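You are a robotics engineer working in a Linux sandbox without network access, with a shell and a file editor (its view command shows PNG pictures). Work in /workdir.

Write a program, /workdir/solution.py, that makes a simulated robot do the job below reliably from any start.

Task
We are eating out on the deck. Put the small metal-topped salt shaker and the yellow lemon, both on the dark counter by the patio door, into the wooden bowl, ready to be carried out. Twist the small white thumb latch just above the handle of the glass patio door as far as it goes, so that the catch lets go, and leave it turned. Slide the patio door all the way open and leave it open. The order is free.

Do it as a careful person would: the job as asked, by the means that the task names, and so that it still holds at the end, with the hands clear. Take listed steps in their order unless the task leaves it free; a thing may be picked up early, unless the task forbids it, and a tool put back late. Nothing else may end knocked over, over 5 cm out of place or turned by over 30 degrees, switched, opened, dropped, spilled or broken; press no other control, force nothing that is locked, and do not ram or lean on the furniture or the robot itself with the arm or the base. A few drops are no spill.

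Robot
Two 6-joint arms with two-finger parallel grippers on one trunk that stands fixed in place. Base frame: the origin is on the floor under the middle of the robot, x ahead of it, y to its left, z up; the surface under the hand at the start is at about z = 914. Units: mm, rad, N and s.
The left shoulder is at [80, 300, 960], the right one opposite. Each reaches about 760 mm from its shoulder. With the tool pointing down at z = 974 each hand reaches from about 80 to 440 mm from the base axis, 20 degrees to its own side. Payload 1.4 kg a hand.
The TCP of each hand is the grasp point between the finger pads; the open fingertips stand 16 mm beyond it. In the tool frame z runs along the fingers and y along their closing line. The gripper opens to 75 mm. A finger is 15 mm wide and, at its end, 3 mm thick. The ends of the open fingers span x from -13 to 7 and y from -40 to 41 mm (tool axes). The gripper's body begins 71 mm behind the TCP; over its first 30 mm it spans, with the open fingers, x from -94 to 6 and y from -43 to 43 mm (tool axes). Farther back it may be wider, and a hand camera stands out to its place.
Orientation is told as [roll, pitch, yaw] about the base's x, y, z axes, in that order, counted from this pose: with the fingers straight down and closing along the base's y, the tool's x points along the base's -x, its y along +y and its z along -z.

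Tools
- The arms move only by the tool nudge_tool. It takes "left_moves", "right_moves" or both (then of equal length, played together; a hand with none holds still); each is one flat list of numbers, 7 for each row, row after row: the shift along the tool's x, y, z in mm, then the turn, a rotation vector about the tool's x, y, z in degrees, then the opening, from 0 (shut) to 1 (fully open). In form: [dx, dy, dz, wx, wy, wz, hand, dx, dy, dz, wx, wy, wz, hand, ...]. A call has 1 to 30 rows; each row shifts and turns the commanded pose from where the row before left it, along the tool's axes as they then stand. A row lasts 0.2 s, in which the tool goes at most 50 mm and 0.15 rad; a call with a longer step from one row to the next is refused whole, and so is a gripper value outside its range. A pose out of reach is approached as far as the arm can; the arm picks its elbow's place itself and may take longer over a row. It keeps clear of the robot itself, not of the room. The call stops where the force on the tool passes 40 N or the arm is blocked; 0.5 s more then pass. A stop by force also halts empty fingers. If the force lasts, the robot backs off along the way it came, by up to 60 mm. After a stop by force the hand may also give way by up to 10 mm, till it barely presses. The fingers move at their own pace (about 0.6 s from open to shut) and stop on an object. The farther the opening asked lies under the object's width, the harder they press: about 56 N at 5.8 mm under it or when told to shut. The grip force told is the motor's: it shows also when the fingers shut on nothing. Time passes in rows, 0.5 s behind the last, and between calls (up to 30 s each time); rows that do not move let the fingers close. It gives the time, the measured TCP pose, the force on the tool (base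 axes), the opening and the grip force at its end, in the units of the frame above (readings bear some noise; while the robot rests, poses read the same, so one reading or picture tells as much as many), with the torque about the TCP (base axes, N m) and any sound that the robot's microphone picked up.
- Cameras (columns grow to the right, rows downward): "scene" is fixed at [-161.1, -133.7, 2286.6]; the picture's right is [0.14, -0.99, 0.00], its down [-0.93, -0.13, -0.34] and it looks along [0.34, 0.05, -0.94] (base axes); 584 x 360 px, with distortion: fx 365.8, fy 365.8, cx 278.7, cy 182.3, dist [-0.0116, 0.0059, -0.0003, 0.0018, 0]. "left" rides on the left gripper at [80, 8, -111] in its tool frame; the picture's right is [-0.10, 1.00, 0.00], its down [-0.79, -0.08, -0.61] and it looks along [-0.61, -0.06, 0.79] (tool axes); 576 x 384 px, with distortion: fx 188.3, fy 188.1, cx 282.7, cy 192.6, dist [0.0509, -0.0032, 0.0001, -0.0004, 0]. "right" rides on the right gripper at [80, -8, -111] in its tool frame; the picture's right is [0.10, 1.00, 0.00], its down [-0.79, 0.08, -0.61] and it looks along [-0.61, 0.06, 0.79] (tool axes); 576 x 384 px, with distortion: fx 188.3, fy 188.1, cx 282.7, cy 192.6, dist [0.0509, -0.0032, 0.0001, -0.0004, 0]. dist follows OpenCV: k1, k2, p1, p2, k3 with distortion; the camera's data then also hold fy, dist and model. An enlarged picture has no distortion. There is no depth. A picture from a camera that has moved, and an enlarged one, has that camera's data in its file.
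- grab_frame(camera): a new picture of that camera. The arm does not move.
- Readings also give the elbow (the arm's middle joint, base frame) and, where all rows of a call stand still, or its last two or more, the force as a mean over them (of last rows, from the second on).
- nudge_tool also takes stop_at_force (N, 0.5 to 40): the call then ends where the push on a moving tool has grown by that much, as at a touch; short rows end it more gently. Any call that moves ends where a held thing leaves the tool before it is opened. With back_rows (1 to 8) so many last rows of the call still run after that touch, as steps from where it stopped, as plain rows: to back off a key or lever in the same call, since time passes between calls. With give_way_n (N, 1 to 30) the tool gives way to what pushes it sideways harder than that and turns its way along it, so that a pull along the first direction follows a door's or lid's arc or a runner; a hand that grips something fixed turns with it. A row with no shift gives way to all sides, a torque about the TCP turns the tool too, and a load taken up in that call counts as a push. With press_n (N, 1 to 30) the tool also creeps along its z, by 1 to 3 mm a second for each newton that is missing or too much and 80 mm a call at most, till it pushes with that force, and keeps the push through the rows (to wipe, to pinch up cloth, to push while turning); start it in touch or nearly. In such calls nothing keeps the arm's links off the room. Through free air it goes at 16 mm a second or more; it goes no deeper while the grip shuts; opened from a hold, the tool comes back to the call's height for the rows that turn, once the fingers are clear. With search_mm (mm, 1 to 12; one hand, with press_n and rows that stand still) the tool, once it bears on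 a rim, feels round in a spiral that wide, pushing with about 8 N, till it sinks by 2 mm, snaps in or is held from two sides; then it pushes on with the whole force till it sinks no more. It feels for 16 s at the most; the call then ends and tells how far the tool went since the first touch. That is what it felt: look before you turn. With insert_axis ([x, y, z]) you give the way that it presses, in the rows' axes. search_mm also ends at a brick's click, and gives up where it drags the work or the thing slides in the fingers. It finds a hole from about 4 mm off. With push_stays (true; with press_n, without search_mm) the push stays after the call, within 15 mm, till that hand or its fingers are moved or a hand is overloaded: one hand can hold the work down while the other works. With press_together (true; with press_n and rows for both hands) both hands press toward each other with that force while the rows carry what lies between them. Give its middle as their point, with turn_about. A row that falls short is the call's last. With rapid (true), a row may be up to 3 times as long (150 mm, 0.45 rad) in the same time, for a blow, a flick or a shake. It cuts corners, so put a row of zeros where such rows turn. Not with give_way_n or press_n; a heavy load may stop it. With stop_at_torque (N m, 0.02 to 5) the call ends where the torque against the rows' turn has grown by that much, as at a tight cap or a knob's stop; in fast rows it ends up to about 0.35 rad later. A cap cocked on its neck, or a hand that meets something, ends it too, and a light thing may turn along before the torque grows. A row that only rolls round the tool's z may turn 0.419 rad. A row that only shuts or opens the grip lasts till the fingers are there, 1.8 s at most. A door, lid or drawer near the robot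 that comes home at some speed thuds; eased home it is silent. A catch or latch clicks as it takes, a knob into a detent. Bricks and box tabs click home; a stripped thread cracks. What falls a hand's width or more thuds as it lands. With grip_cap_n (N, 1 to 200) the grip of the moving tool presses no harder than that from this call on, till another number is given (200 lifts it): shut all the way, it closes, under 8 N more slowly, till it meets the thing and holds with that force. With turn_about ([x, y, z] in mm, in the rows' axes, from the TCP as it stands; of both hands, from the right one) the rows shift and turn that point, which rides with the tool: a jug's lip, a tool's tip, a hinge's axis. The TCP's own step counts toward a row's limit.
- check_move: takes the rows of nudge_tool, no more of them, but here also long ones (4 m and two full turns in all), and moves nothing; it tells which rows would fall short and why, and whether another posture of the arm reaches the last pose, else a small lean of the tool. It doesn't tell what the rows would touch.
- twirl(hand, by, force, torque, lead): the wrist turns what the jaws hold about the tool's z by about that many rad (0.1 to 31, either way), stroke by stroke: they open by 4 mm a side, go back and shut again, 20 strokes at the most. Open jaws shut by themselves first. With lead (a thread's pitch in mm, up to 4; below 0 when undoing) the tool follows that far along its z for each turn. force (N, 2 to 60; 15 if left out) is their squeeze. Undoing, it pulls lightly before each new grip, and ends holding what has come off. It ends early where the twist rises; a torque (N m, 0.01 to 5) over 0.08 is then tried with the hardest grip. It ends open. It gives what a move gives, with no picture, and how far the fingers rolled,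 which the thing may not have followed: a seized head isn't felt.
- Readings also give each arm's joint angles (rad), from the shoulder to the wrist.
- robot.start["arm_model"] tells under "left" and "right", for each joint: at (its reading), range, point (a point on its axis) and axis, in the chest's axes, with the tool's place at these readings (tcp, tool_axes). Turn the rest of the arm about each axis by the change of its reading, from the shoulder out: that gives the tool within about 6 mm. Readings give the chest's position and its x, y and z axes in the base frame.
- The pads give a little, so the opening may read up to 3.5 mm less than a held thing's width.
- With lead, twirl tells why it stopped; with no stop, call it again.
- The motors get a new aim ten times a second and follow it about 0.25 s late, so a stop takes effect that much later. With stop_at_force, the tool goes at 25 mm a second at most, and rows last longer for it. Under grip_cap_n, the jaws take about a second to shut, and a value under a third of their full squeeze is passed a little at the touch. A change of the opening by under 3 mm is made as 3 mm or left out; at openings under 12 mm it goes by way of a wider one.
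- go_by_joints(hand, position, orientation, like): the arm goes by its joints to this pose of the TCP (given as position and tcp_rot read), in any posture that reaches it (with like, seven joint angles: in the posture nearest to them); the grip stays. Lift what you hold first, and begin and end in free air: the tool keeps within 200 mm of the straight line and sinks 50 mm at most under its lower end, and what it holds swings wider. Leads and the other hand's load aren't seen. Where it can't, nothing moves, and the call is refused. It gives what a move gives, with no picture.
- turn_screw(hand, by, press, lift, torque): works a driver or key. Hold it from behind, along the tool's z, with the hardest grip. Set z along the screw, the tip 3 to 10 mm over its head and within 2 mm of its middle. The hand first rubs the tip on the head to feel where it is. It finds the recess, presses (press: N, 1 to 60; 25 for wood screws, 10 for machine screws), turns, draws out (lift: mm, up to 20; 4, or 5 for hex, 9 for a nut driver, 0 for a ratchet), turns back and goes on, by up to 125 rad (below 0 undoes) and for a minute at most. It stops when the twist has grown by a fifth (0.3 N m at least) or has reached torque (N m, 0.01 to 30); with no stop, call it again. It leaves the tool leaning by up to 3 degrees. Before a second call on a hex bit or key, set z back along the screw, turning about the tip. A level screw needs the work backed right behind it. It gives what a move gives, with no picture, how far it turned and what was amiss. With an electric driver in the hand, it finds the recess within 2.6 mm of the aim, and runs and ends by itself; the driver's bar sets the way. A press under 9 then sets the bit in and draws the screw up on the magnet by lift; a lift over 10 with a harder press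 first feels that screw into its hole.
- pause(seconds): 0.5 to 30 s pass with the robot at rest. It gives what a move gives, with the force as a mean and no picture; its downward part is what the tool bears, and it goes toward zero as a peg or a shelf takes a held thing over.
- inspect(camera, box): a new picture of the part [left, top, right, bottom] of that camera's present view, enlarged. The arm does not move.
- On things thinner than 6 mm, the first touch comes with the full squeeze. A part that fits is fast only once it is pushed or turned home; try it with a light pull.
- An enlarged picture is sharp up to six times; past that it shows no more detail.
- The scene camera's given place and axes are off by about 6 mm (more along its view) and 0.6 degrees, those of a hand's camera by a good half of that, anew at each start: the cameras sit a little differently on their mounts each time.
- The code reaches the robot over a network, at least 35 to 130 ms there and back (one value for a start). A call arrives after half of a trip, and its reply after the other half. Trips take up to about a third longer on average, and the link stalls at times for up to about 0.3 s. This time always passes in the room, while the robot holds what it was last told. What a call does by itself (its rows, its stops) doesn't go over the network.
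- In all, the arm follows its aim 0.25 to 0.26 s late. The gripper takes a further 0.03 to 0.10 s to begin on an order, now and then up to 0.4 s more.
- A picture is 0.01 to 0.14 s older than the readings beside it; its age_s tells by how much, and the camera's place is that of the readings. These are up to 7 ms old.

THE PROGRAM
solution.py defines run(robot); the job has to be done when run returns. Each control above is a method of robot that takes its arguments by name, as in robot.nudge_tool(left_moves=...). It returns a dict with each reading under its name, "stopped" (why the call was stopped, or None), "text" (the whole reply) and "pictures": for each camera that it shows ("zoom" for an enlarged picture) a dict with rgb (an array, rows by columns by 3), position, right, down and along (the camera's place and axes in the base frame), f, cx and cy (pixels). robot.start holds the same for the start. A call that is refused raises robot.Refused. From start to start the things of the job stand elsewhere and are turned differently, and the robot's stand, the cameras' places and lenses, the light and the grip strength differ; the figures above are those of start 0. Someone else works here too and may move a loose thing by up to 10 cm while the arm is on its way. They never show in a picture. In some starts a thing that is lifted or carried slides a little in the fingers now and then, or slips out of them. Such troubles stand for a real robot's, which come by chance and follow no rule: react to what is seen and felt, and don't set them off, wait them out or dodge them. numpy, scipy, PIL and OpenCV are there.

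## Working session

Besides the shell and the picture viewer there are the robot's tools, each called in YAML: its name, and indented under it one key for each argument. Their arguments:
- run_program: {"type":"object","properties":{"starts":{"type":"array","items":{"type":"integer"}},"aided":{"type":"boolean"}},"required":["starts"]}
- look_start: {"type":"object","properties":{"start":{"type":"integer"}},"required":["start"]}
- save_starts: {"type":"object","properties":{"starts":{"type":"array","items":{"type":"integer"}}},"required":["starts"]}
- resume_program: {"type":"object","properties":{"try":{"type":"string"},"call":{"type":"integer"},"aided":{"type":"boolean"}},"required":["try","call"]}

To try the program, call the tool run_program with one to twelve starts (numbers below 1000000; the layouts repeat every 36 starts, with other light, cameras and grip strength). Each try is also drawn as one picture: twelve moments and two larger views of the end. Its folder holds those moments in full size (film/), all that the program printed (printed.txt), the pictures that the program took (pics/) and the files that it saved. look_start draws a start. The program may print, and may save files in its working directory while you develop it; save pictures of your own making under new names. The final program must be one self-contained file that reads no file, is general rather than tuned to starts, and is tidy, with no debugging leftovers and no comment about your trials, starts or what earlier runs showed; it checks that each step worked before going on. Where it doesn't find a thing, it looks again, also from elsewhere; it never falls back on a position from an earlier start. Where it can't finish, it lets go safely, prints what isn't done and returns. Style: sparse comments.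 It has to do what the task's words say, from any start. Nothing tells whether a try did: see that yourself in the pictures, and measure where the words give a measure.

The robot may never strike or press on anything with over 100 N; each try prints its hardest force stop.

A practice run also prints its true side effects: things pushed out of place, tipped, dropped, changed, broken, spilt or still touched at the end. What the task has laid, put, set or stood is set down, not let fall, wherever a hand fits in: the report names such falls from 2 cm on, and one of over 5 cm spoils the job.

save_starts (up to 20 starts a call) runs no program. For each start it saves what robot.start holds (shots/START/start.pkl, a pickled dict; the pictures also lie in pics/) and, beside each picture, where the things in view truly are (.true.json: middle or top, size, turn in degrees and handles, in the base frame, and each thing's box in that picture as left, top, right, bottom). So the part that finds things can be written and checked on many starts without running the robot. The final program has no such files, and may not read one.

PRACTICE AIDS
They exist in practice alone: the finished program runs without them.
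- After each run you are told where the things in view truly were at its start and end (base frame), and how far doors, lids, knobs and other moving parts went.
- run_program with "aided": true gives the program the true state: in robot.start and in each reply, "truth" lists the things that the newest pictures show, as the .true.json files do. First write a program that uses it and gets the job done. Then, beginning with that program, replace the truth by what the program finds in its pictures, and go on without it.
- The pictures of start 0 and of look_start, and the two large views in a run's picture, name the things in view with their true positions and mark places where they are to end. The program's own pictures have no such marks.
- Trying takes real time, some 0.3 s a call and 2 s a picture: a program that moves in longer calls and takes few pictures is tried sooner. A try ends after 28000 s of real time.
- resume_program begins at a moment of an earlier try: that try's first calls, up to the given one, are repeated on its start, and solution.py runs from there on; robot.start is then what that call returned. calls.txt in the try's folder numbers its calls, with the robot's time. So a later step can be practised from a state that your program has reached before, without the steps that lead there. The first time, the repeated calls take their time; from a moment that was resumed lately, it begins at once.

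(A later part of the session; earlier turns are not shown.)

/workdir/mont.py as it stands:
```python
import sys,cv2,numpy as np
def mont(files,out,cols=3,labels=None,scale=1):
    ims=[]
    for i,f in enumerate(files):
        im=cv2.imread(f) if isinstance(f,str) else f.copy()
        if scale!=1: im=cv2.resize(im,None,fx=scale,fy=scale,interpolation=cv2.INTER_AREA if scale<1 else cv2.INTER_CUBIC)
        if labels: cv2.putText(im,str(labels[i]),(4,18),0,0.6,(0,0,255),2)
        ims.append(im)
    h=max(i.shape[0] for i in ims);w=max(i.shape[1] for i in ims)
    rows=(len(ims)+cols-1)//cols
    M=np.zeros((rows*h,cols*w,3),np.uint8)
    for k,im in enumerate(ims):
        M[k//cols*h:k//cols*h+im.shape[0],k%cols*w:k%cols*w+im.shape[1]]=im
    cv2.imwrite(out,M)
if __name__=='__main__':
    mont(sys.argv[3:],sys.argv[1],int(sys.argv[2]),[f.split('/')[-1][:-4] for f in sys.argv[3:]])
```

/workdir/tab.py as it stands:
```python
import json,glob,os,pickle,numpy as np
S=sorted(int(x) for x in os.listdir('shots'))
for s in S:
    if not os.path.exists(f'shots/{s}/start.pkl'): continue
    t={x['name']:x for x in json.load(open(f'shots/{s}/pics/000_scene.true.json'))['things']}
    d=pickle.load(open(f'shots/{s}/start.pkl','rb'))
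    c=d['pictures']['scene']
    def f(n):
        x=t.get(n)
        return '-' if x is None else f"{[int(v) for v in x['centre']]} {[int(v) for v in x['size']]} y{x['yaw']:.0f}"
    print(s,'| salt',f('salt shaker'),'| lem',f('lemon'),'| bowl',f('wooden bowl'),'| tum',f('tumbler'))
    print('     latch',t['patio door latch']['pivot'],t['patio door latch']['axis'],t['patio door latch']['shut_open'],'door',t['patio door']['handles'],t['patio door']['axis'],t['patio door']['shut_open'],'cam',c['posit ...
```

View /workdir/v/m0.png

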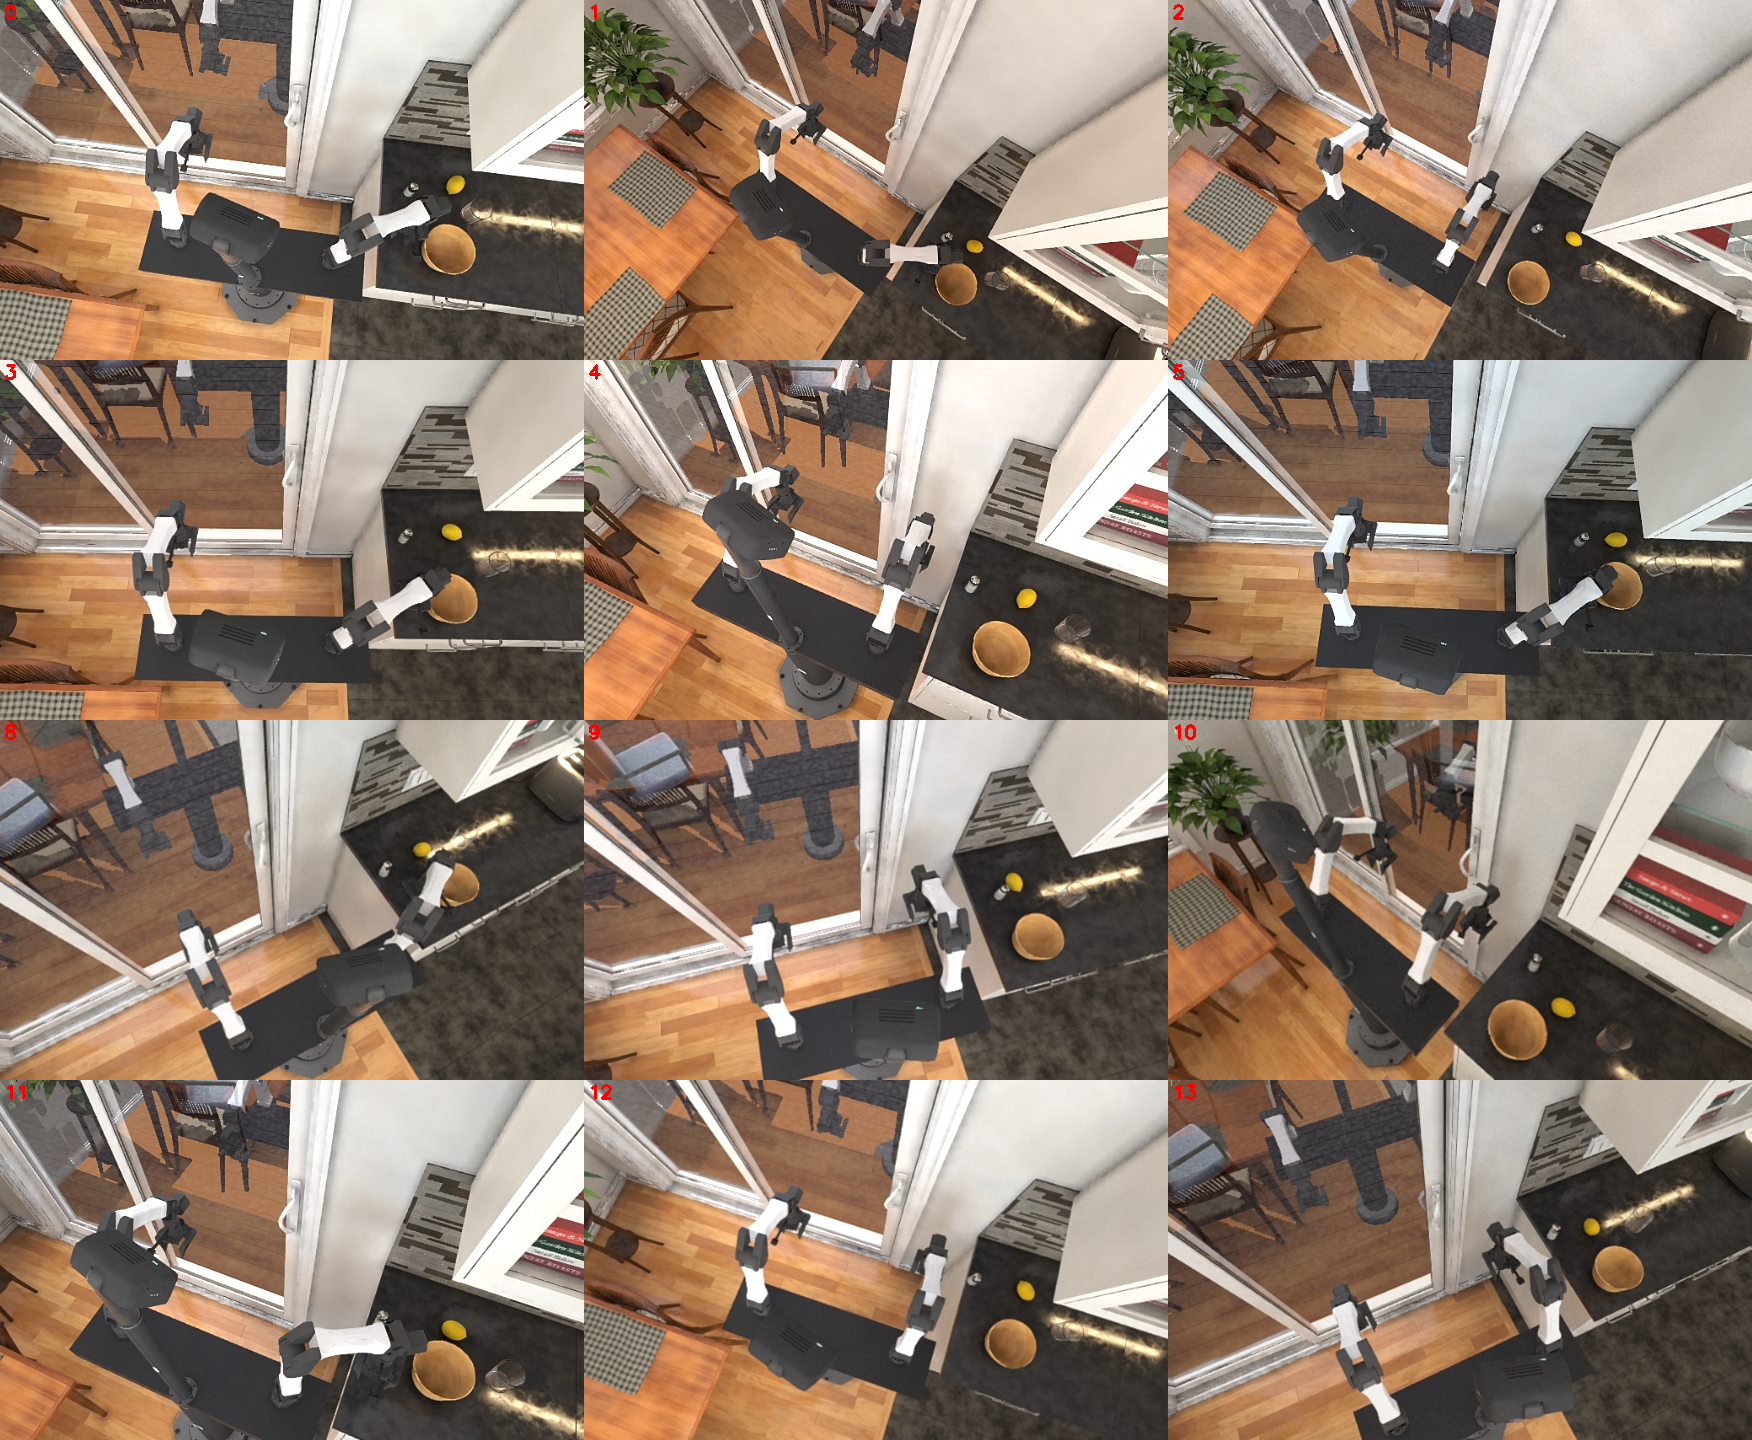

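View /workdir/v/m1.png

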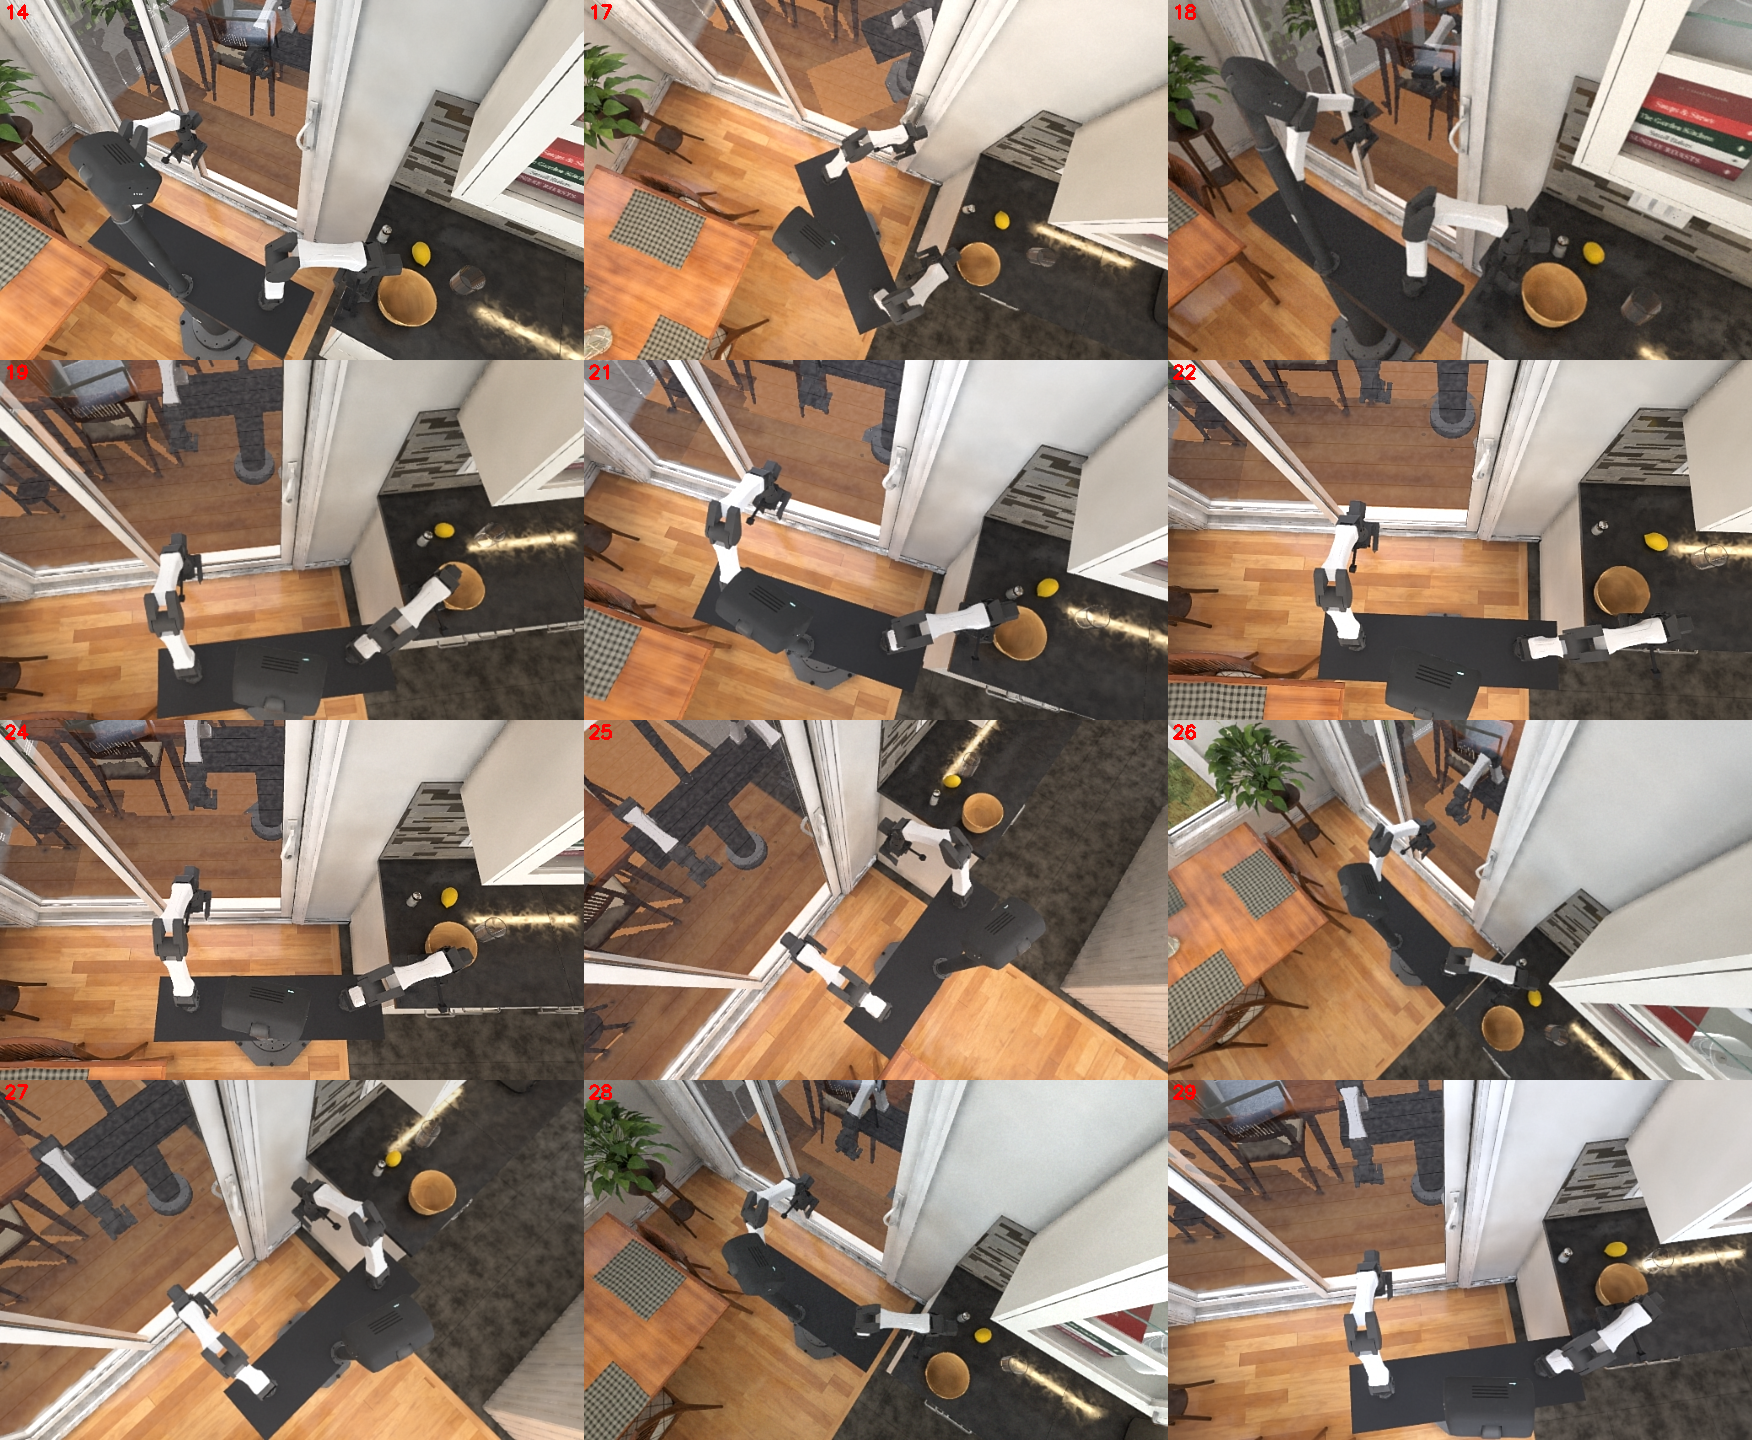

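save_starts:
  starts: [56,59,68,70,78,79,87,92,95,104,106,114,115,123,53,89,125,36,37,38]

```text
start 56: the simulator could not run this start; take another
start 59: the simulator could not run this start; take another
start 68: the simulator could not run this start; take another
start 70: the simulator could not run this start; take another
start 78: the simulator could not run this start; take another
start 79: the simulator could not run this start; take another
start 87: the simulator could not run this start; take another
start 92: the simulator could not run this start; take another
start 95: the simulator could not run this start; take another
start 104: the simulator could not run this start; take another
start 106: the simulator could not run this start; take another
start 114: the simulator could not run this start; take another
start 115: the simulator could not run this start; take another
start 123: the simulator could not run this start; take another
shots/53: start.pkl, pics/000_scene.true.json, pics/000_right.true.json, pics/000_left.true.json
shots/89: start.pkl, pics/000_scene.true.json, pics/000_right.true.json, pics/000_left.true.json
shots/125: start.pkl, pics/000_scene.true.json, pics/000_right.true.json, pics/000_left.true.json
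shots/36: start.pkl, pics/000_scene.true.json, pics/000_right.true.json, pics/000_left.true.json
shots/37: start.pkl, pics/000_scene.true.json, pics/000_right.true.json, pics/000_left.true.json
shots/38: start.pkl, pics/000_scene.true.json, pics/000_right.true.json, pics/000_left.true.json
```

```bash
cd /workdir; python3 tab.py | grep -A1 -E '^(0|36|1|37|2|38|17|53|89|125) '; python3 -c "
from mont import *
S=[30,31,33,35,52,53,89,125,36]
mont([f'shots/{s}/pics/000_scene.png' for s in S],f'v/m2.png',3,S)
"
```

```text
0 | salt [359, -577, 958] [42, 42, 88] y-38 | lem [406, -753, 942] [84, 58, 57] y-28 | bowl [131, -691, 970] [176, 172, 111] y84 | tum [300, -818, 960] [80, 78, 92] y-90
     latch [620.0, -94.0, 1140.0] [-1.0, 0.0, 0.0] [0.0, 50.0] door [[571.0, -59.0, 990.0]] [0.0, 1.0, 0.0] [0.0, 740.0] cam [-161.1 -133.7 2286.6] 365.8 R [160.5, -540.8, 984.2] L [397.1, 299.0, 885.2] []
1 | salt [353, -574, 958] [42, 42, 88] y8 | lem [394, -708, 942] [84, 58, 57] y116 | bowl [189, -690, 970] [176, 172, 111] y169 | tum [310, -850, 960] [80, 78, 92] y-90
     latch [670.0, -94.0, 1140.0] [-1.0, 0.0, 0.0] [0.0, 50.0] door [[621.0, -59.0, 990.0]] [0.0, 1.0, 0.0] [0.0, 740.0] cam [  22.6 -316.2 2266. ] 273.8 R [170.9, -536.8, 984.8] L [397.8, 300.1, 886.3] []
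2 | salt [431, -607, 958] [42, 42, 88] y-53 | lem [476, -781, 942] [84, 58, 57] y85 | bowl [187, -656, 970] [176, 172, 111] y88 | tum -
     latch [720.0, -144.0, 1140.0] [-1.0, 0.0, 0.0] [0.0, 50.0] door [[671.0, -109.0, 990.0]] [0.0, 1.0, 0.0] [0.0, 740.0] cam [  53.4 -339.9 2286.9] 284.6 R [397.0, -300.5, 884.9] L [393.6, 299.0, 891.7] []
--
17 | salt [601, -99, 958] [42, 42, 88] y49 | lem [723, -201, 942] [84, 58, 57] y-114 | bowl [515, -315, 970] [176, 172, 111] y-28 | tum -
     latch [540.0, 407.0, 1140.0] [-0.71, -0.71, 0.0] [0.0, 50.0] door [[481.0, 397.0, 990.0]] [-0.71, 0.71, 0.0] [0.0, 740.0] cam [ 126.4  -10.8 2277.1] 287.1 R [300.9, -245.8, 884.1] L [397.7, 302.6, 885.0] []
--
36 | salt [359, -577, 958] [42, 42, 88] y-38 | lem [406, -753, 942] [84, 58, 57] y-28 | bowl [131, -691, 970] [176, 172, 111] y84 | tum [300, -818, 960] [80, 78, 92] y-90
     latch [620.0, -94.0, 1140.0] [-1.0, 0.0, 0.0] [0.0, 50.0] door [[571.0, -59.0, 990.0]] [0.0, 1.0, 0.0] [0.0, 740.0] cam [ -82.7  131.8 2311.4] 356.0 R [160.6, -540.8, 985.0] L [396.9, 300.5, 885.9] []
37 | salt [353, -574, 958] [42, 42, 88] y8 | lem [394, -708, 942] [84, 58, 57] y116 | bowl [189, -690, 970] [176, 172, 111] y169 | tum [310, -850, 960] [80, 78, 92] y-90
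     latch [670.0, -94.0, 1140.0] [-1.0, 0.0, 0.0] [0.0, 50.0] door [[621.0, -59.0, 990.0]] [0.0, 1.0, 0.0] [0.0, 740.0] cam [ 481.6  721.4 2073.9] 227.8 R [170.9, -536.8, 984.6] L [397.8, 300.2, 886.3] []
38 | salt [431, -607, 958] [42, 42, 88] y-53 | lem [476, -781, 942] [84, 58, 57] y85 | bowl [187, -656, 970] [176, 172, 111] y88 | tum -
     latch [720.0, -144.0, 1140.0] [-1.0, 0.0, 0.0] [0.0, 50.0] door [[671.0, -109.0, 990.0]] [0.0, 1.0, 0.0] [0.0, 740.0] cam [   8.9  268.2 2256.2] 385.4 R [397.1, -297.5, 884.2] L [393.3, 297.4, 887.5] []
--
53 | salt [601, -99, 958] [42, 42, 88] y49 | lem [723, -201, 942] [84, 58, 57] y-114 | bowl [515, -315, 970] [176, 172, 111] y-28 | tum -
     latch [540.0, 407.0, 1140.0] [-0.71, -0.71, 0.0] [0.0, 50.0] door [[481.0, 397.0, 990.0]] [-0.71, 0.71, 0.0] [0.0, 740.0] cam [ -74.1  571.  2217.9] 220.9 R [300.7, -245.8, 883.9] L [397.9, 300.0, 884.9] []
89 | salt [601, -99, 958] [42, 42, 88] y49 | lem [723, -201, 942] [84, 58, 57] y-114 | bowl [515, -315, 970] [176, 172, 111] y-28 | tum -Traceback (most recent call last):
  File "/workdir/tab.py", line 12, in <module>
    print('     latch',t['patio door latch']['pivot'],t['patio door latch']['axis'],t['patio door latch']['shut_open'],'door',t['patio door']['handles'],t['patio door']['axis'],t['patio door']['shut_open'],'cam',c['position'],c['f'],'R',d['right_position'],'L',d['left_position'], [n for n in t if n not in ('salt shaker','lemon','wooden bowl','tumbler','patio door','patio door latch','top counter drawer')])
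                       ~^^^^^^^^^^^^^^^^^^^^
KeyError: 'patio door latch'
```

View /workdir/v/m2.png

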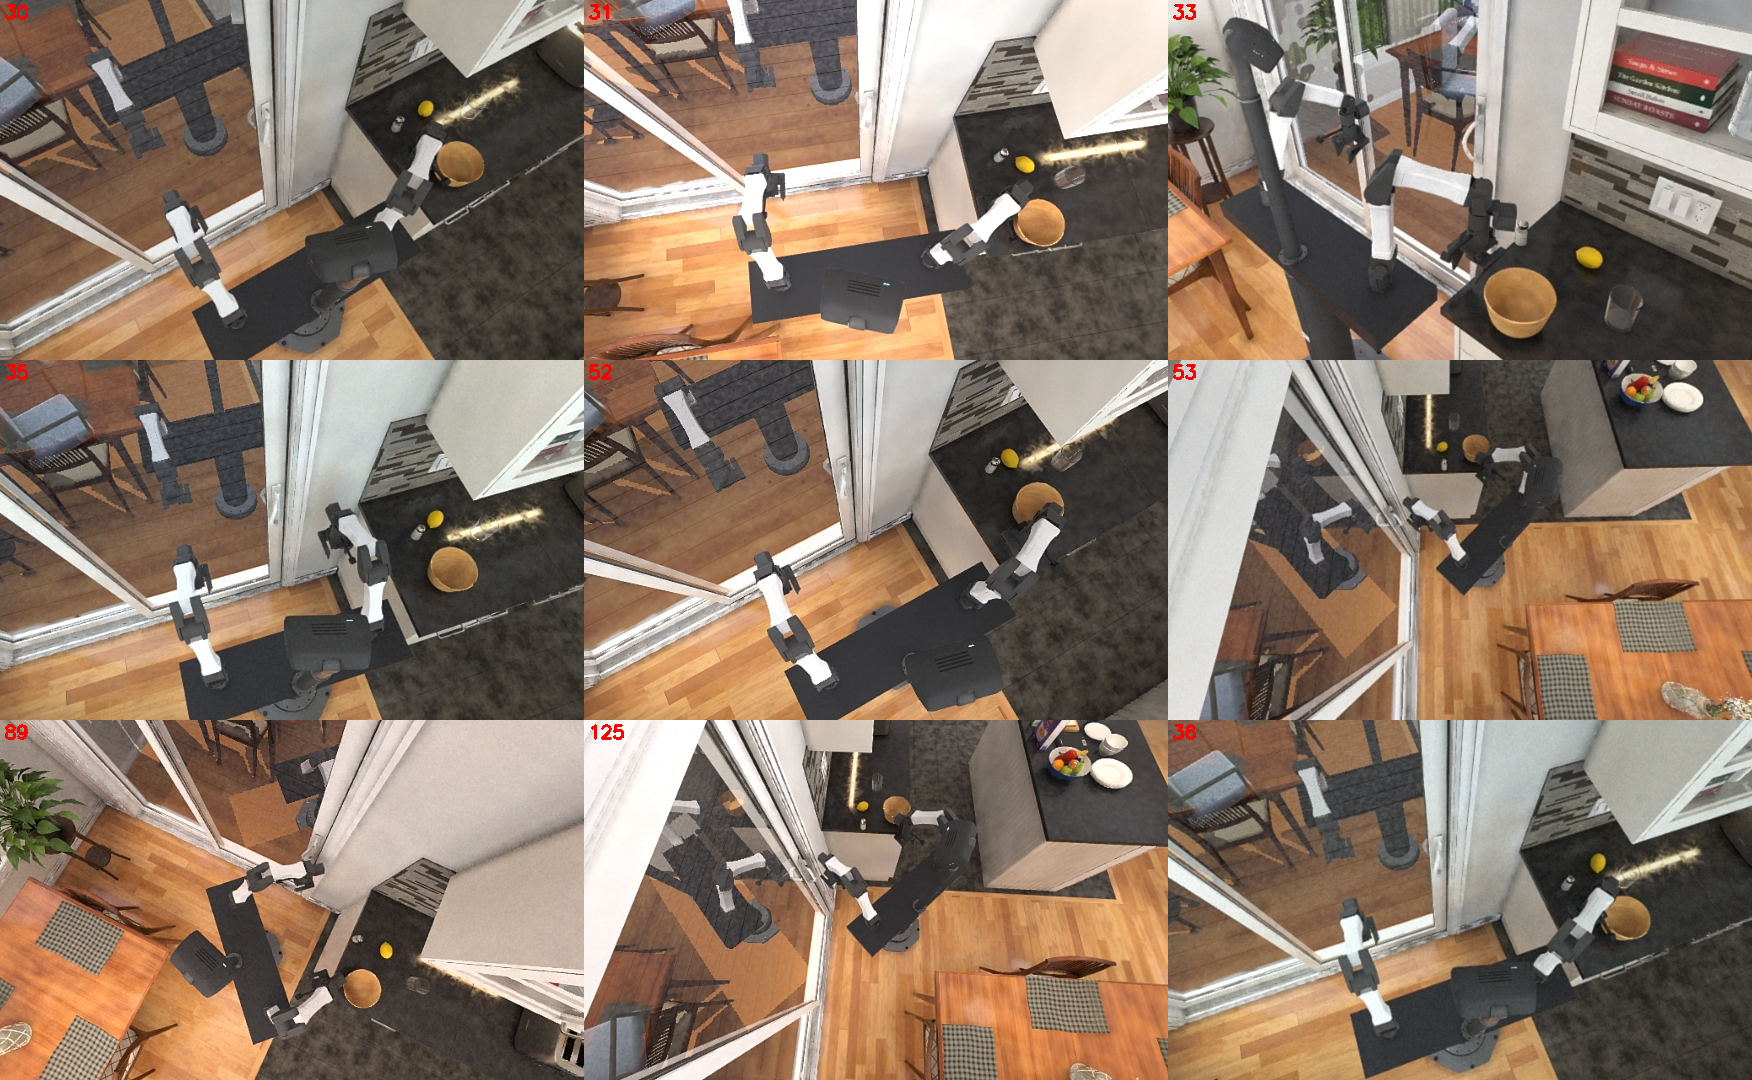

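```bash
cd /workdir; mkdir -p src
cat > src/x_base.py <<'E'
import json, pickle
import numpy as np
import cv2
from scipy.spatial.transform import Rotation as Rot
R_DOWN = np.diag([-1.0, 1.0, -1.0])
def rotvec(v): return Rot.from_rotvec(v).as_matrix()
def logrot(R): return Rot.from_matrix(R).as_rotvec()
def rpy(r,p,y): return Rot.from_euler('xyz',[r,p,y],degrees=True).as_matrix()@R_DOWN
class Arm:
    def __init__(s, robot, side):
        s.robot=robot; s.side=side
        s.read(robot.start); s.cp=s.p.copy(); s.cR=s.R.copy(); s.grip=s.opening/75
    def read(s,r):
        s.r=r
        s.p=np.array(r[s.side+'_position'],float)
        s.R=Rot.from_euler('xyz',r[s.side+'_tcp_rot']).as_matrix()@R_DOWN
        s.q=np.array(r[s.side+'_joint angles']); s.f=np.array(r[s.side+'_ft_force']); s.opening=r[s.side+'_opening']
    def move(s,p,R=None,grip=None,step=30,turn=0.1,hold=0,**kw):
        p=np.array(p,float); R=s.cR if R is None else R
        if grip is not None: s.grip=grip
        w=logrot(s.cR.T@R)
        n=max(1,int(np.ceil(max(np.linalg.norm(p-s.cp)/step,np.linalg.norm(w)/turn))))
        rows=[]; Rk=s.cR
        for k in range(n):
            rows.append([*(Rk.T@((p-s.cp)/n)),*np.degrees(w/n),min(1,s.grip)]); Rk=Rk@rotvec(w/n)
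        rows+=[[0]*6+[min(1,s.grip)]]*hold
        for k in range(0,len(rows),30):
            r=s.robot.nudge_tool(**{s.side+'_moves':[float(x) for row in rows[k:k+30] for x in row]},**kw)
            s.read(r)
            if r['stopped']: break
        s.cp=p; s.cR=R
        print(s.side,'t',r['t'],'cmd',p.round(1),'err',(s.p-p).round(1),np.degrees(logrot(s.R@R.T)).round(1),'f',s.f,'q',s.q,'op',s.opening,r['stopped'],list(r.get('pictures',{})))
        return r
E
cat > src/x1.py <<'E'
def run(robot):
    T={t['name']:t for t in robot.start['truth']}
    print(robot.start['truth'])
    A=Arm(robot,'right'); L=Arm(robot,'left')
    piv=np.array(T['patio door latch']['pivot'])
    b=T['patio door latch']['box']
    cx,cy=(b[0]+b[2])//2,(b[1]+b[3])//2+12
    r=robot.inspect(camera='scene',box=[cx-48,cy-30,cx+48,cy+30])
    print(r['text']); print({k:v for k,v in r['pictures']['zoom'].items() if k!='rgb'},r['pictures']['zoom']['rgb'].shape)
    r=A.move([380,-300,1100]); print(r['text']); print(r.keys())
    r=A.move([380,-300,1100]); 
    r=A.move([380,-300,1100],hold=3); print(r['text'])
    r=A.move(piv+[-200,0,-20],rpy(0,-90,0))
    robot.grab_frame(camera='right')
    r=A.move(piv+[-200,0,-80],rpy(0,-55,0))
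    robot.grab_frame(camera='right')
    r=A.move(piv+[-100,0,-20],rpy(0,-90,0))
    robot.grab_frame(camera='right')
    r=A.move(piv+[-120,-80,-20],rpy(0,-70,30))
    robot.grab_frame(camera='right')
    r=A.move(piv+[-120,-80,-150],rpy(0,-70,30))
    robot.grab_frame(camera='right')
    r=A.move(piv+[-150,35,-150],rpy(0,-90,0))
    robot.grab_frame(camera='right')
    r=A.move([380,-300,1100],rpy(0,0,0))
    for n in ['salt shaker','lemon','wooden bowl']:
        c=np.array(T[n]['centre']); c[2]=1070
        A.move(c,rpy(0,0,-45))
        robot.grab_frame(camera='right')
E
cat src/x_base.py src/x1.py > solution.py
```

```text
(no output)
```

run_program:
  starts: [4]
  aided: true

```text
start 4: the program crashed; ended at 0 s after 0 calls; force stops 0; side effects: patio door was not taken as far as it goes; picture: runs/005_start4/film.png
truly, at the start (base frame, mm): salt shaker middle [383.0, -540.0, 958.0], turned -157.0 degrees; wooden bowl middle [166.0, -670.0, 970.0], turned 48.0 degrees; lemon middle [413.0, -734.0, 942.0], turned -18.0 degrees; patio door latch middle [671.0, -102.0, 1132.0], turned to -0.0 degrees (shut 0.0, open 50.0); patio door middle [698.0, 297.0, 993.0], slid to 0.0 (shut 0.0, open 740.0)
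truly, at the end (base frame, mm): salt shaker middle [383.0, -540.0, 958.0], turned -157.0 degrees; wooden bowl middle [166.0, -670.0, 970.0], turned 48.0 degrees; lemon middle [413.0, -734.0, 942.0], turned -18.0 degrees; patio door latch middle [671.0, -102.0, 1132.0], turned to -0.0 degrees (shut 0.0, open 50.0); patio door middle [698.0, 297.0, 993.0], slid to 0.0 (shut 0.0, open 740.0)
truly, parts that move: patio door latch turns from 0 (shut) to 50 (open) degrees: -0 at the start, -0 to -0 on the way, -0 at the end; patio door slides from 0 (shut) to 740 (open) mm: 0 at the start, 0 to 0 on the way, 0 at the end
[{'name': 'salt shaker', 'centre': [383.0, -540.0, 958.0], 'size': [42.0, 42.0, 88.0], 'yaw': -157.0, 'tilt': 0, 'foot_top_z': [914.0, 1002.0]}, {'name': 'wooden bowl', 'centre': [166.0, -670.0, 970.0], 'size': [176.0, 172.0, 111.0], 'yaw': 48.0, 'tilt': 0, 'foot_top_z': [914.0, 1025.0]}, {'name': 'lemon', 'centre': [413.0, -734.0, 942.0], 'size': [84.0, 58.0, 57.0], 'yaw': -18.0, 'tilt': 0, 'foot_top_z': [914.0, 971.0]}, {'name': 'patio door latch', 'centre': [671.0, -102.0, 1132.0], 'handles': [[654.0, -94.0, 1118.0]], 'moves': 'turns', 'axis': [-1.0, 0.0, 0.0], 'pivot': [670.0, -94.0, 1140.0], 'now': -0.0, 'shut_open': [0.0, 50.0]}, {'name': 'patio door', 'centre': [698.0, 297.0, 993.0], 'handles': [[621.0, -59.0, 990.0]], 'moves': 'slides', 'axis': [0.0, 1.0, 0.0], 'now': 0.0, 'shut_open': [0.0, 740.0]}]
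Traceback (most recent call last):
  File "solution.py", line 39, in run
    b=T['patio door latch']['box']
      ~~~~~~~~~~~~~~~~~~~~~^^^^^^^
KeyError: 'box'
```

```bash
cd /workdir; python3 - <<'E'
s=open('src/x1.py').read()
s=s.replace("""    b=T['patio door latch']['box']
    cx,cy=(b[0]+b[2])//2,(b[1]+b[3])//2+12
""","""    c=robot.start['pictures']['scene']; d=piv-[0,0,100]-c['position']
    cx=int(c['cx']+c['f']*(d@c['right'])/(d@c['along'])); cy=int(c['cy']+c['f']*(d@c['down'])/(d@c['along']))
""").replace("    print(robot.start['truth'])\n","")
open('src/x1.py','w').write(s)
E
cat src/x_base.py src/x1.py > solution.py
```

```text
(no output)
```

run_program:
  starts: [4]
  aided: true

```text
start 4: the program ran to its end; ended at 28 s after 23 calls; force stops 0; side effects: patio door was not taken as far as it goes; picture: runs/006_start4/film.png
truly, at the start (base frame, mm): salt shaker middle [383.0, -540.0, 958.0], turned -157.0 degrees; wooden bowl middle [166.0, -670.0, 970.0], turned 48.0 degrees; lemon middle [413.0, -734.0, 942.0], turned -18.0 degrees; patio door latch middle [671.0, -102.0, 1132.0], turned to -0.0 degrees (shut 0.0, open 50.0); patio door middle [698.0, 297.0, 993.0], slid to 0.0 (shut 0.0, open 740.0)
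truly, at the end (base frame, mm): salt shaker middle [381.0, -548.0, 958.0], turned -154.0 degrees; wooden bowl middle [166.0, -670.0, 970.0], turned 48.0 degrees; lemon middle [413.0, -734.0, 942.0], turned -18.0 degrees; patio door latch middle [671.0, -102.0, 1132.0], turned to -0.0 degrees (shut 0.0, open 50.0); patio door middle [698.0, 297.0, 993.0], slid to 0.0 (shut 0.0, open 740.0); top counter drawer middle [253.0, -827.0, 802.0], slid to 0.0 (shut 0.0, open 400.0)
truly, parts that move: patio door latch turns from 0 (shut) to 50 (open) degrees: -0 at the start, -0 to -0 on the way, -0 at the end; patio door slides from 0 (shut) to 740 (open) mm: 0 at the start, 0 to 0 on the way, 0 at the end; top counter drawer slides from 0 (shut) to 400 (open) mm: 0 at the start, 0 to 0 on the way, 0 at the end
 None []
t: 4.0
left_position: [397.1, 296.6, 885.2]
left_tcp_rot: [-0.007, 0.0, -0.012]
left_ft_force: [0.3, 0.1, 0.0]
left_mean force: [-0.25, 0.15, -0.03]
left_torque: [-0.01, 0.0, -0.01]
left_opening: 74.9
left_finger_force: 0.1
left_joint angles: [0.007, 0.466, 0.0, 1.628, 1.047, 1.564, -0.005]
left_elbow: [199.1, 299.1, 1196.0]
right_position: [386.7, -301.4, 1008.7]
right_tcp_rot: [0.0, 0.012, 0.002]
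right_ft_force: [-0.7, -0.5, -0.8]
right_mean force: [-0.31, -0.05, -1.71]
right_torque: [0.0, -0.03, -0.01]
right_opening: 74.9
right_finger_force: 0.0
right_joint angles: [-0.003, 0.412, 0.0, 1.213, 1.529, 1.571, -0.005]
right_elbow: [186.1, -300.0, 1201.9]
right joints allow a turn about the tool's z of: [2.094, -2.094]
chest position: [-0.0, 0.1, 960.0]
chest axes: [[1.0, 0.0, 0.0], [0.0, 1.0, 0.0], [0.0, 0.0, 1.0]]
right t 7.8 cmd [ 470.  -94. 1120.] err [  8.    0.2 -82.3] [ 0.4 -0.1  0.2] f [-0.2 -1.4  2.2] q [ 0.684  0.084  0.     2.325 -0.84   2.251  0.005] op 74.9 None []
right t 10.0 cmd [ 470.  -94. 1060.] err [  4.9  -1.2 -83.6] [-0.2 -0.6  0.2] f [-6.4 -2.8 -2.7] q [0.595 0.171 0.    1.908 0.183 2.053 0.363] op 74.9 None []
right t 12.2 cmd [ 570.  -94. 1120.] err [  4.7  -0.2 -85.4] [ 0.1  0.3 -0.2] f [-3.9 -1.4  1.1] q [ 0.534  0.36   0.     1.977 -0.761  2.108  0.005] op 74.9 None []
right t 14.3 cmd [ 550. -174. 1120.] err [  5.5  -0.2 -90.8] [ 0.   0.5 -0.6] f [ 1.9  0.7 -1.6] q [ 0.15   0.171  0.     1.899 -0.119  1.229 -0.129] op 74.9 None []
right t 16.0 cmd [ 550. -174.  990.] err [  8.5  -1.  -79.1] [ 0.2 -0.4 -0.5] f [0.3 1.4 2.8] q [ 0.147  0.398  0.     2.147 -0.609  1.225 -0.129] op 74.9 None []
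right t 18.4 cmd [520. -59. 990.] err [  7.5  -0.2 -84.3] [-0.   0.2  0.2] f [-1.9 -2.5  1.5] q [ 6.740e-01  6.650e-01  0.000e+00  2.182e+00 -1.272e+00  2.241e+00
  2.000e-03] op 74.9 None []
right t 22.5 cmd [ 380. -300. 1100.] err [  5.3  -0.1 -84.8] [-0.4 -0.4 -0.2] f [-7.5  0.6 -5.2] q [0.002 0.393 0.    1.211 1.531 1.578 0.005] op 74.9 None []
right t 24.6 cmd [ 383. -540. 1070.] err [  3.7  62.6 -74.9] [-0.6 -0.9 12. ] f [-0.2  0.5  0.5] q [-0.506  0.581  0.     1.007  1.534  1.571  0.07 ] op 74.9 None []
right t 25.5 cmd [ 413. -734. 1070.] err [-25.9 252.2 -73.7] [-0.7 -1.  11.6] f [-4.9  4.   0.4] q [-0.515  0.595  0.     0.981  1.545  1.571  0.068] op 74.9 None []
right t 28.0 cmd [ 166. -670. 1070.] err [-31.  193.6 -85.6] [-1.1 -0.5 11.2] f [0.5 0.3 0.5] q [-1.065 -0.182  0.     1.969  1.333  1.569 -0.475] op 74.9 None []
```

```bash
cd /workdir; head -80 runs/006_start4/printed.txt | cut -c1-260 | grep -v -E '^left_'; cat runs/006_start4/calls.txt | cut -c1-200; ls runs/006_start4 runs/006_start4/pics
```

```text
5.98 times; it has an f, cx and cy of its own
{'position': array([-281.2, -392.6, 2118.2]), 'right': array([ 0.4021, -0.9156,  0.    ]), 'down': array([-0.7765, -0.341 , -0.5299]), 'along': array([ 0.4852,  0.2131, -0.8481]), 'f': 2075.8, 'cx': 135.2, 'cy': 570.3, 'age_s': 0.038} (359, 584, 3)
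right t 1.7 cmd [ 380. -300. 1100.] err [  6.6  -1.5 -91.5] [-0.   0.7  0. ] f [-0.8 -0.5 -2. ] q [-0.003  0.412  0.     1.213  1.529  1.571 -0.005] op 74.9 None []
t: 1.7
right_position: [386.6, -301.5, 1008.5]
right_tcp_rot: [0.0, 0.014, 0.002]
right_ft_force: [-0.8, -0.5, -2.0]
right_torque: [0.04, -0.03, -0.03]
right_opening: 74.9
right_finger_force: 0.0
right_joint angles: [-0.003, 0.412, 0.0, 1.213, 1.529, 1.571, -0.005]
right_elbow: [186.1, -300.0, 1201.9]
right hand out of reach, approached as far as the arm can: row 5 (row 5: joint 4 at its end (1 is at the shoulder); short by 4.0 mm and 0.0 rad)
right joints allow a turn about the tool's z of: [2.094, -2.094]
chest position: [-0.0, 0.1, 960.0]
chest axes: [[1.0, 0.0, 0.0], [0.0, 1.0, 0.0], [0.0, 0.0, 1.0]]
dict_keys(['stopped', 'text', 't', 'left_position', 'left_tcp_rot', 'left_ft_force', 'left_torque', 'left_opening', 'left_finger_force', 'left_joint angles', 'left_elbow', 'right_position', 'right_tcp_rot', 'right_ft_force', 'right_torque', 'right_opening', 'r
right t 2.6 cmd [ 380. -300. 1100.] err [  6.6  -1.4 -91.4] [-0.   0.6  0. ] f [-0.2 -0.4 -2. ] q [-0.003  0.412  0.     1.213  1.529  1.571 -0.005] op 74.9 None []
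right t 4.0 cmd [ 380. -300. 1100.] err [  6.7  -1.4 -91.3] [-0.   0.6  0. ] f [-0.7 -0.5 -0.8] q [-0.003  0.412  0.     1.213  1.529  1.571 -0.005] op 74.9 None []
t: 4.0
right_position: [386.7, -301.4, 1008.7]
right_tcp_rot: [0.0, 0.012, 0.002]
right_ft_force: [-0.7, -0.5, -0.8]
right_mean force: [-0.31, -0.05, -1.71]
right_torque: [0.0, -0.03, -0.01]
right_opening: 74.9
right_finger_force: 0.0
right_joint angles: [-0.003, 0.412, 0.0, 1.213, 1.529, 1.571, -0.005]
right_elbow: [186.1, -300.0, 1201.9]
right joints allow a turn about the tool's z of: [2.094, -2.094]
chest position: [-0.0, 0.1, 960.0]
chest axes: [[1.0, 0.0, 0.0], [0.0, 1.0, 0.0], [0.0, 0.0, 1.0]]
right t 7.8 cmd [ 470.  -94. 1120.] err [  8.    0.2 -82.3] [ 0.4 -0.1  0.2] f [-0.2 -1.4  2.2] q [ 0.684  0.084  0.     2.325 -0.84   2.251  0.005] op 74.9 None []
right t 10.0 cmd [ 470.  -94. 1060.] err [  4.9  -1.2 -83.6] [-0.2 -0.6  0.2] f [-6.4 -2.8 -2.7] q [0.595 0.171 0.    1.908 0.183 2.053 0.363] op 74.9 None []
right t 12.2 cmd [ 570.  -94. 1120.] err [  4.7  -0.2 -85.4] [ 0.1  0.3 -0.2] f [-3.9 -1.4  1.1] q [ 0.534  0.36   0.     1.977 -0.761  2.108  0.005] op 74.9 None []
right t 14.3 cmd [ 550. -174. 1120.] err [  5.5  -0.2 -90.8] [ 0.   0.5 -0.6] f [ 1.9  0.7 -1.6] q [ 0.15   0.171  0.     1.899 -0.119  1.229 -0.129] op 74.9 None []
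right t 16.0 cmd [ 550. -174.  990.] err [  8.5  -1.  -79.1] [ 0.2 -0.4 -0.5] f [0.3 1.4 2.8] q [ 0.147  0.398  0.     2.147 -0.609  1.225 -0.129] op 74.9 None []
right t 18.4 cmd [520. -59. 990.] err [  7.5  -0.2 -84.3] [-0.   0.2  0.2] f [-1.9 -2.5  1.5] q [ 6.740e-01  6.650e-01  0.000e+00  2.182e+00 -1.272e+00  2.241e+00
  2.000e-03] op 74.9 None []
right t 22.5 cmd [ 380. -300. 1100.] err [  5.3  -0.1 -84.8] [-0.4 -0.4 -0.2] f [-7.5  0.6 -5.2] q [0.002 0.393 0.    1.211 1.531 1.578 0.005] op 74.9 None []
right t 24.6 cmd [ 383. -540. 1070.] err [  3.7  62.6 -74.9] [-0.6 -0.9 12. ] f [-0.2  0.5  0.5] q [-0.506  0.581  0.     1.007  1.534  1.571  0.07 ] op 74.9 None []
right t 25.5 cmd [ 413. -734. 1070.] err [-25.9 252.2 -73.7] [-0.7 -1.  11.6] f [-4.9  4.   0.4] q [-0.515  0.595  0.     0.981  1.545  1.571  0.068] op 74.9 None []
right t 28.0 cmd [ 166. -670. 1070.] err [-31.  193.6 -85.6] [-1.1 -0.5 11.2] f [0.5 0.3 0.5] q [-1.065 -0.182  0.     1.969  1.333  1.569 -0.475] op 74.9 None []
1 0.1 s inspect
2 1.7 s nudge_tool
3 2.6 s nudge_tool
4 4.0 s nudge_tool
5 7.8 s nudge_tool
6 7.9 s grab_frame
7 10.0 s nudge_tool
8 10.1 s grab_frame
9 12.2 s nudge_tool
10 12.3 s grab_frame
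11 14.3 s nudge_tool
12 14.4 s grab_frame
13 16.0 s nudge_tool
14 16.4 s grab_frame
15 18.4 s nudge_tool
16 18.5 s grab_frame
17 22.5 s nudge_tool
18 24.6 s nudge_tool
19 24.7 s grab_frame
20 25.5 s nudge_tool
21 25.6 s grab_frame
22 28.0 s nudge_tool
23 28.1 s grab_frame
runs/006_start4:
calls.txt
film
film.png
pics
printed.txt
solution.py

runs/006_start4/pics:
000_left.json
000_left.png
000_right.json
000_right.png
000_scene.json
000_scene.png
001_zoom.json
001_zoom.png
007_right.json
007_right.png
009_right.json
009_right.png
011_right.json
011_right.png
014_right.json
014_right.png
016_right.json
016_right.png
018_right.json
018_right.png
022_right.json
022_right.png
024_right.json
024_right.png
027_right.json
027_right.png
```

```bash
cd /workdir/runs/006_start4/pics; python3 ../../../mont.py /workdir/v/a.png 3 001_zoom.png 007_right.png 009_right.png 011_right.png 014_right.png 016_right.png 018_right.png 022_right.png 027_right.png
```

```text
(no output)
```

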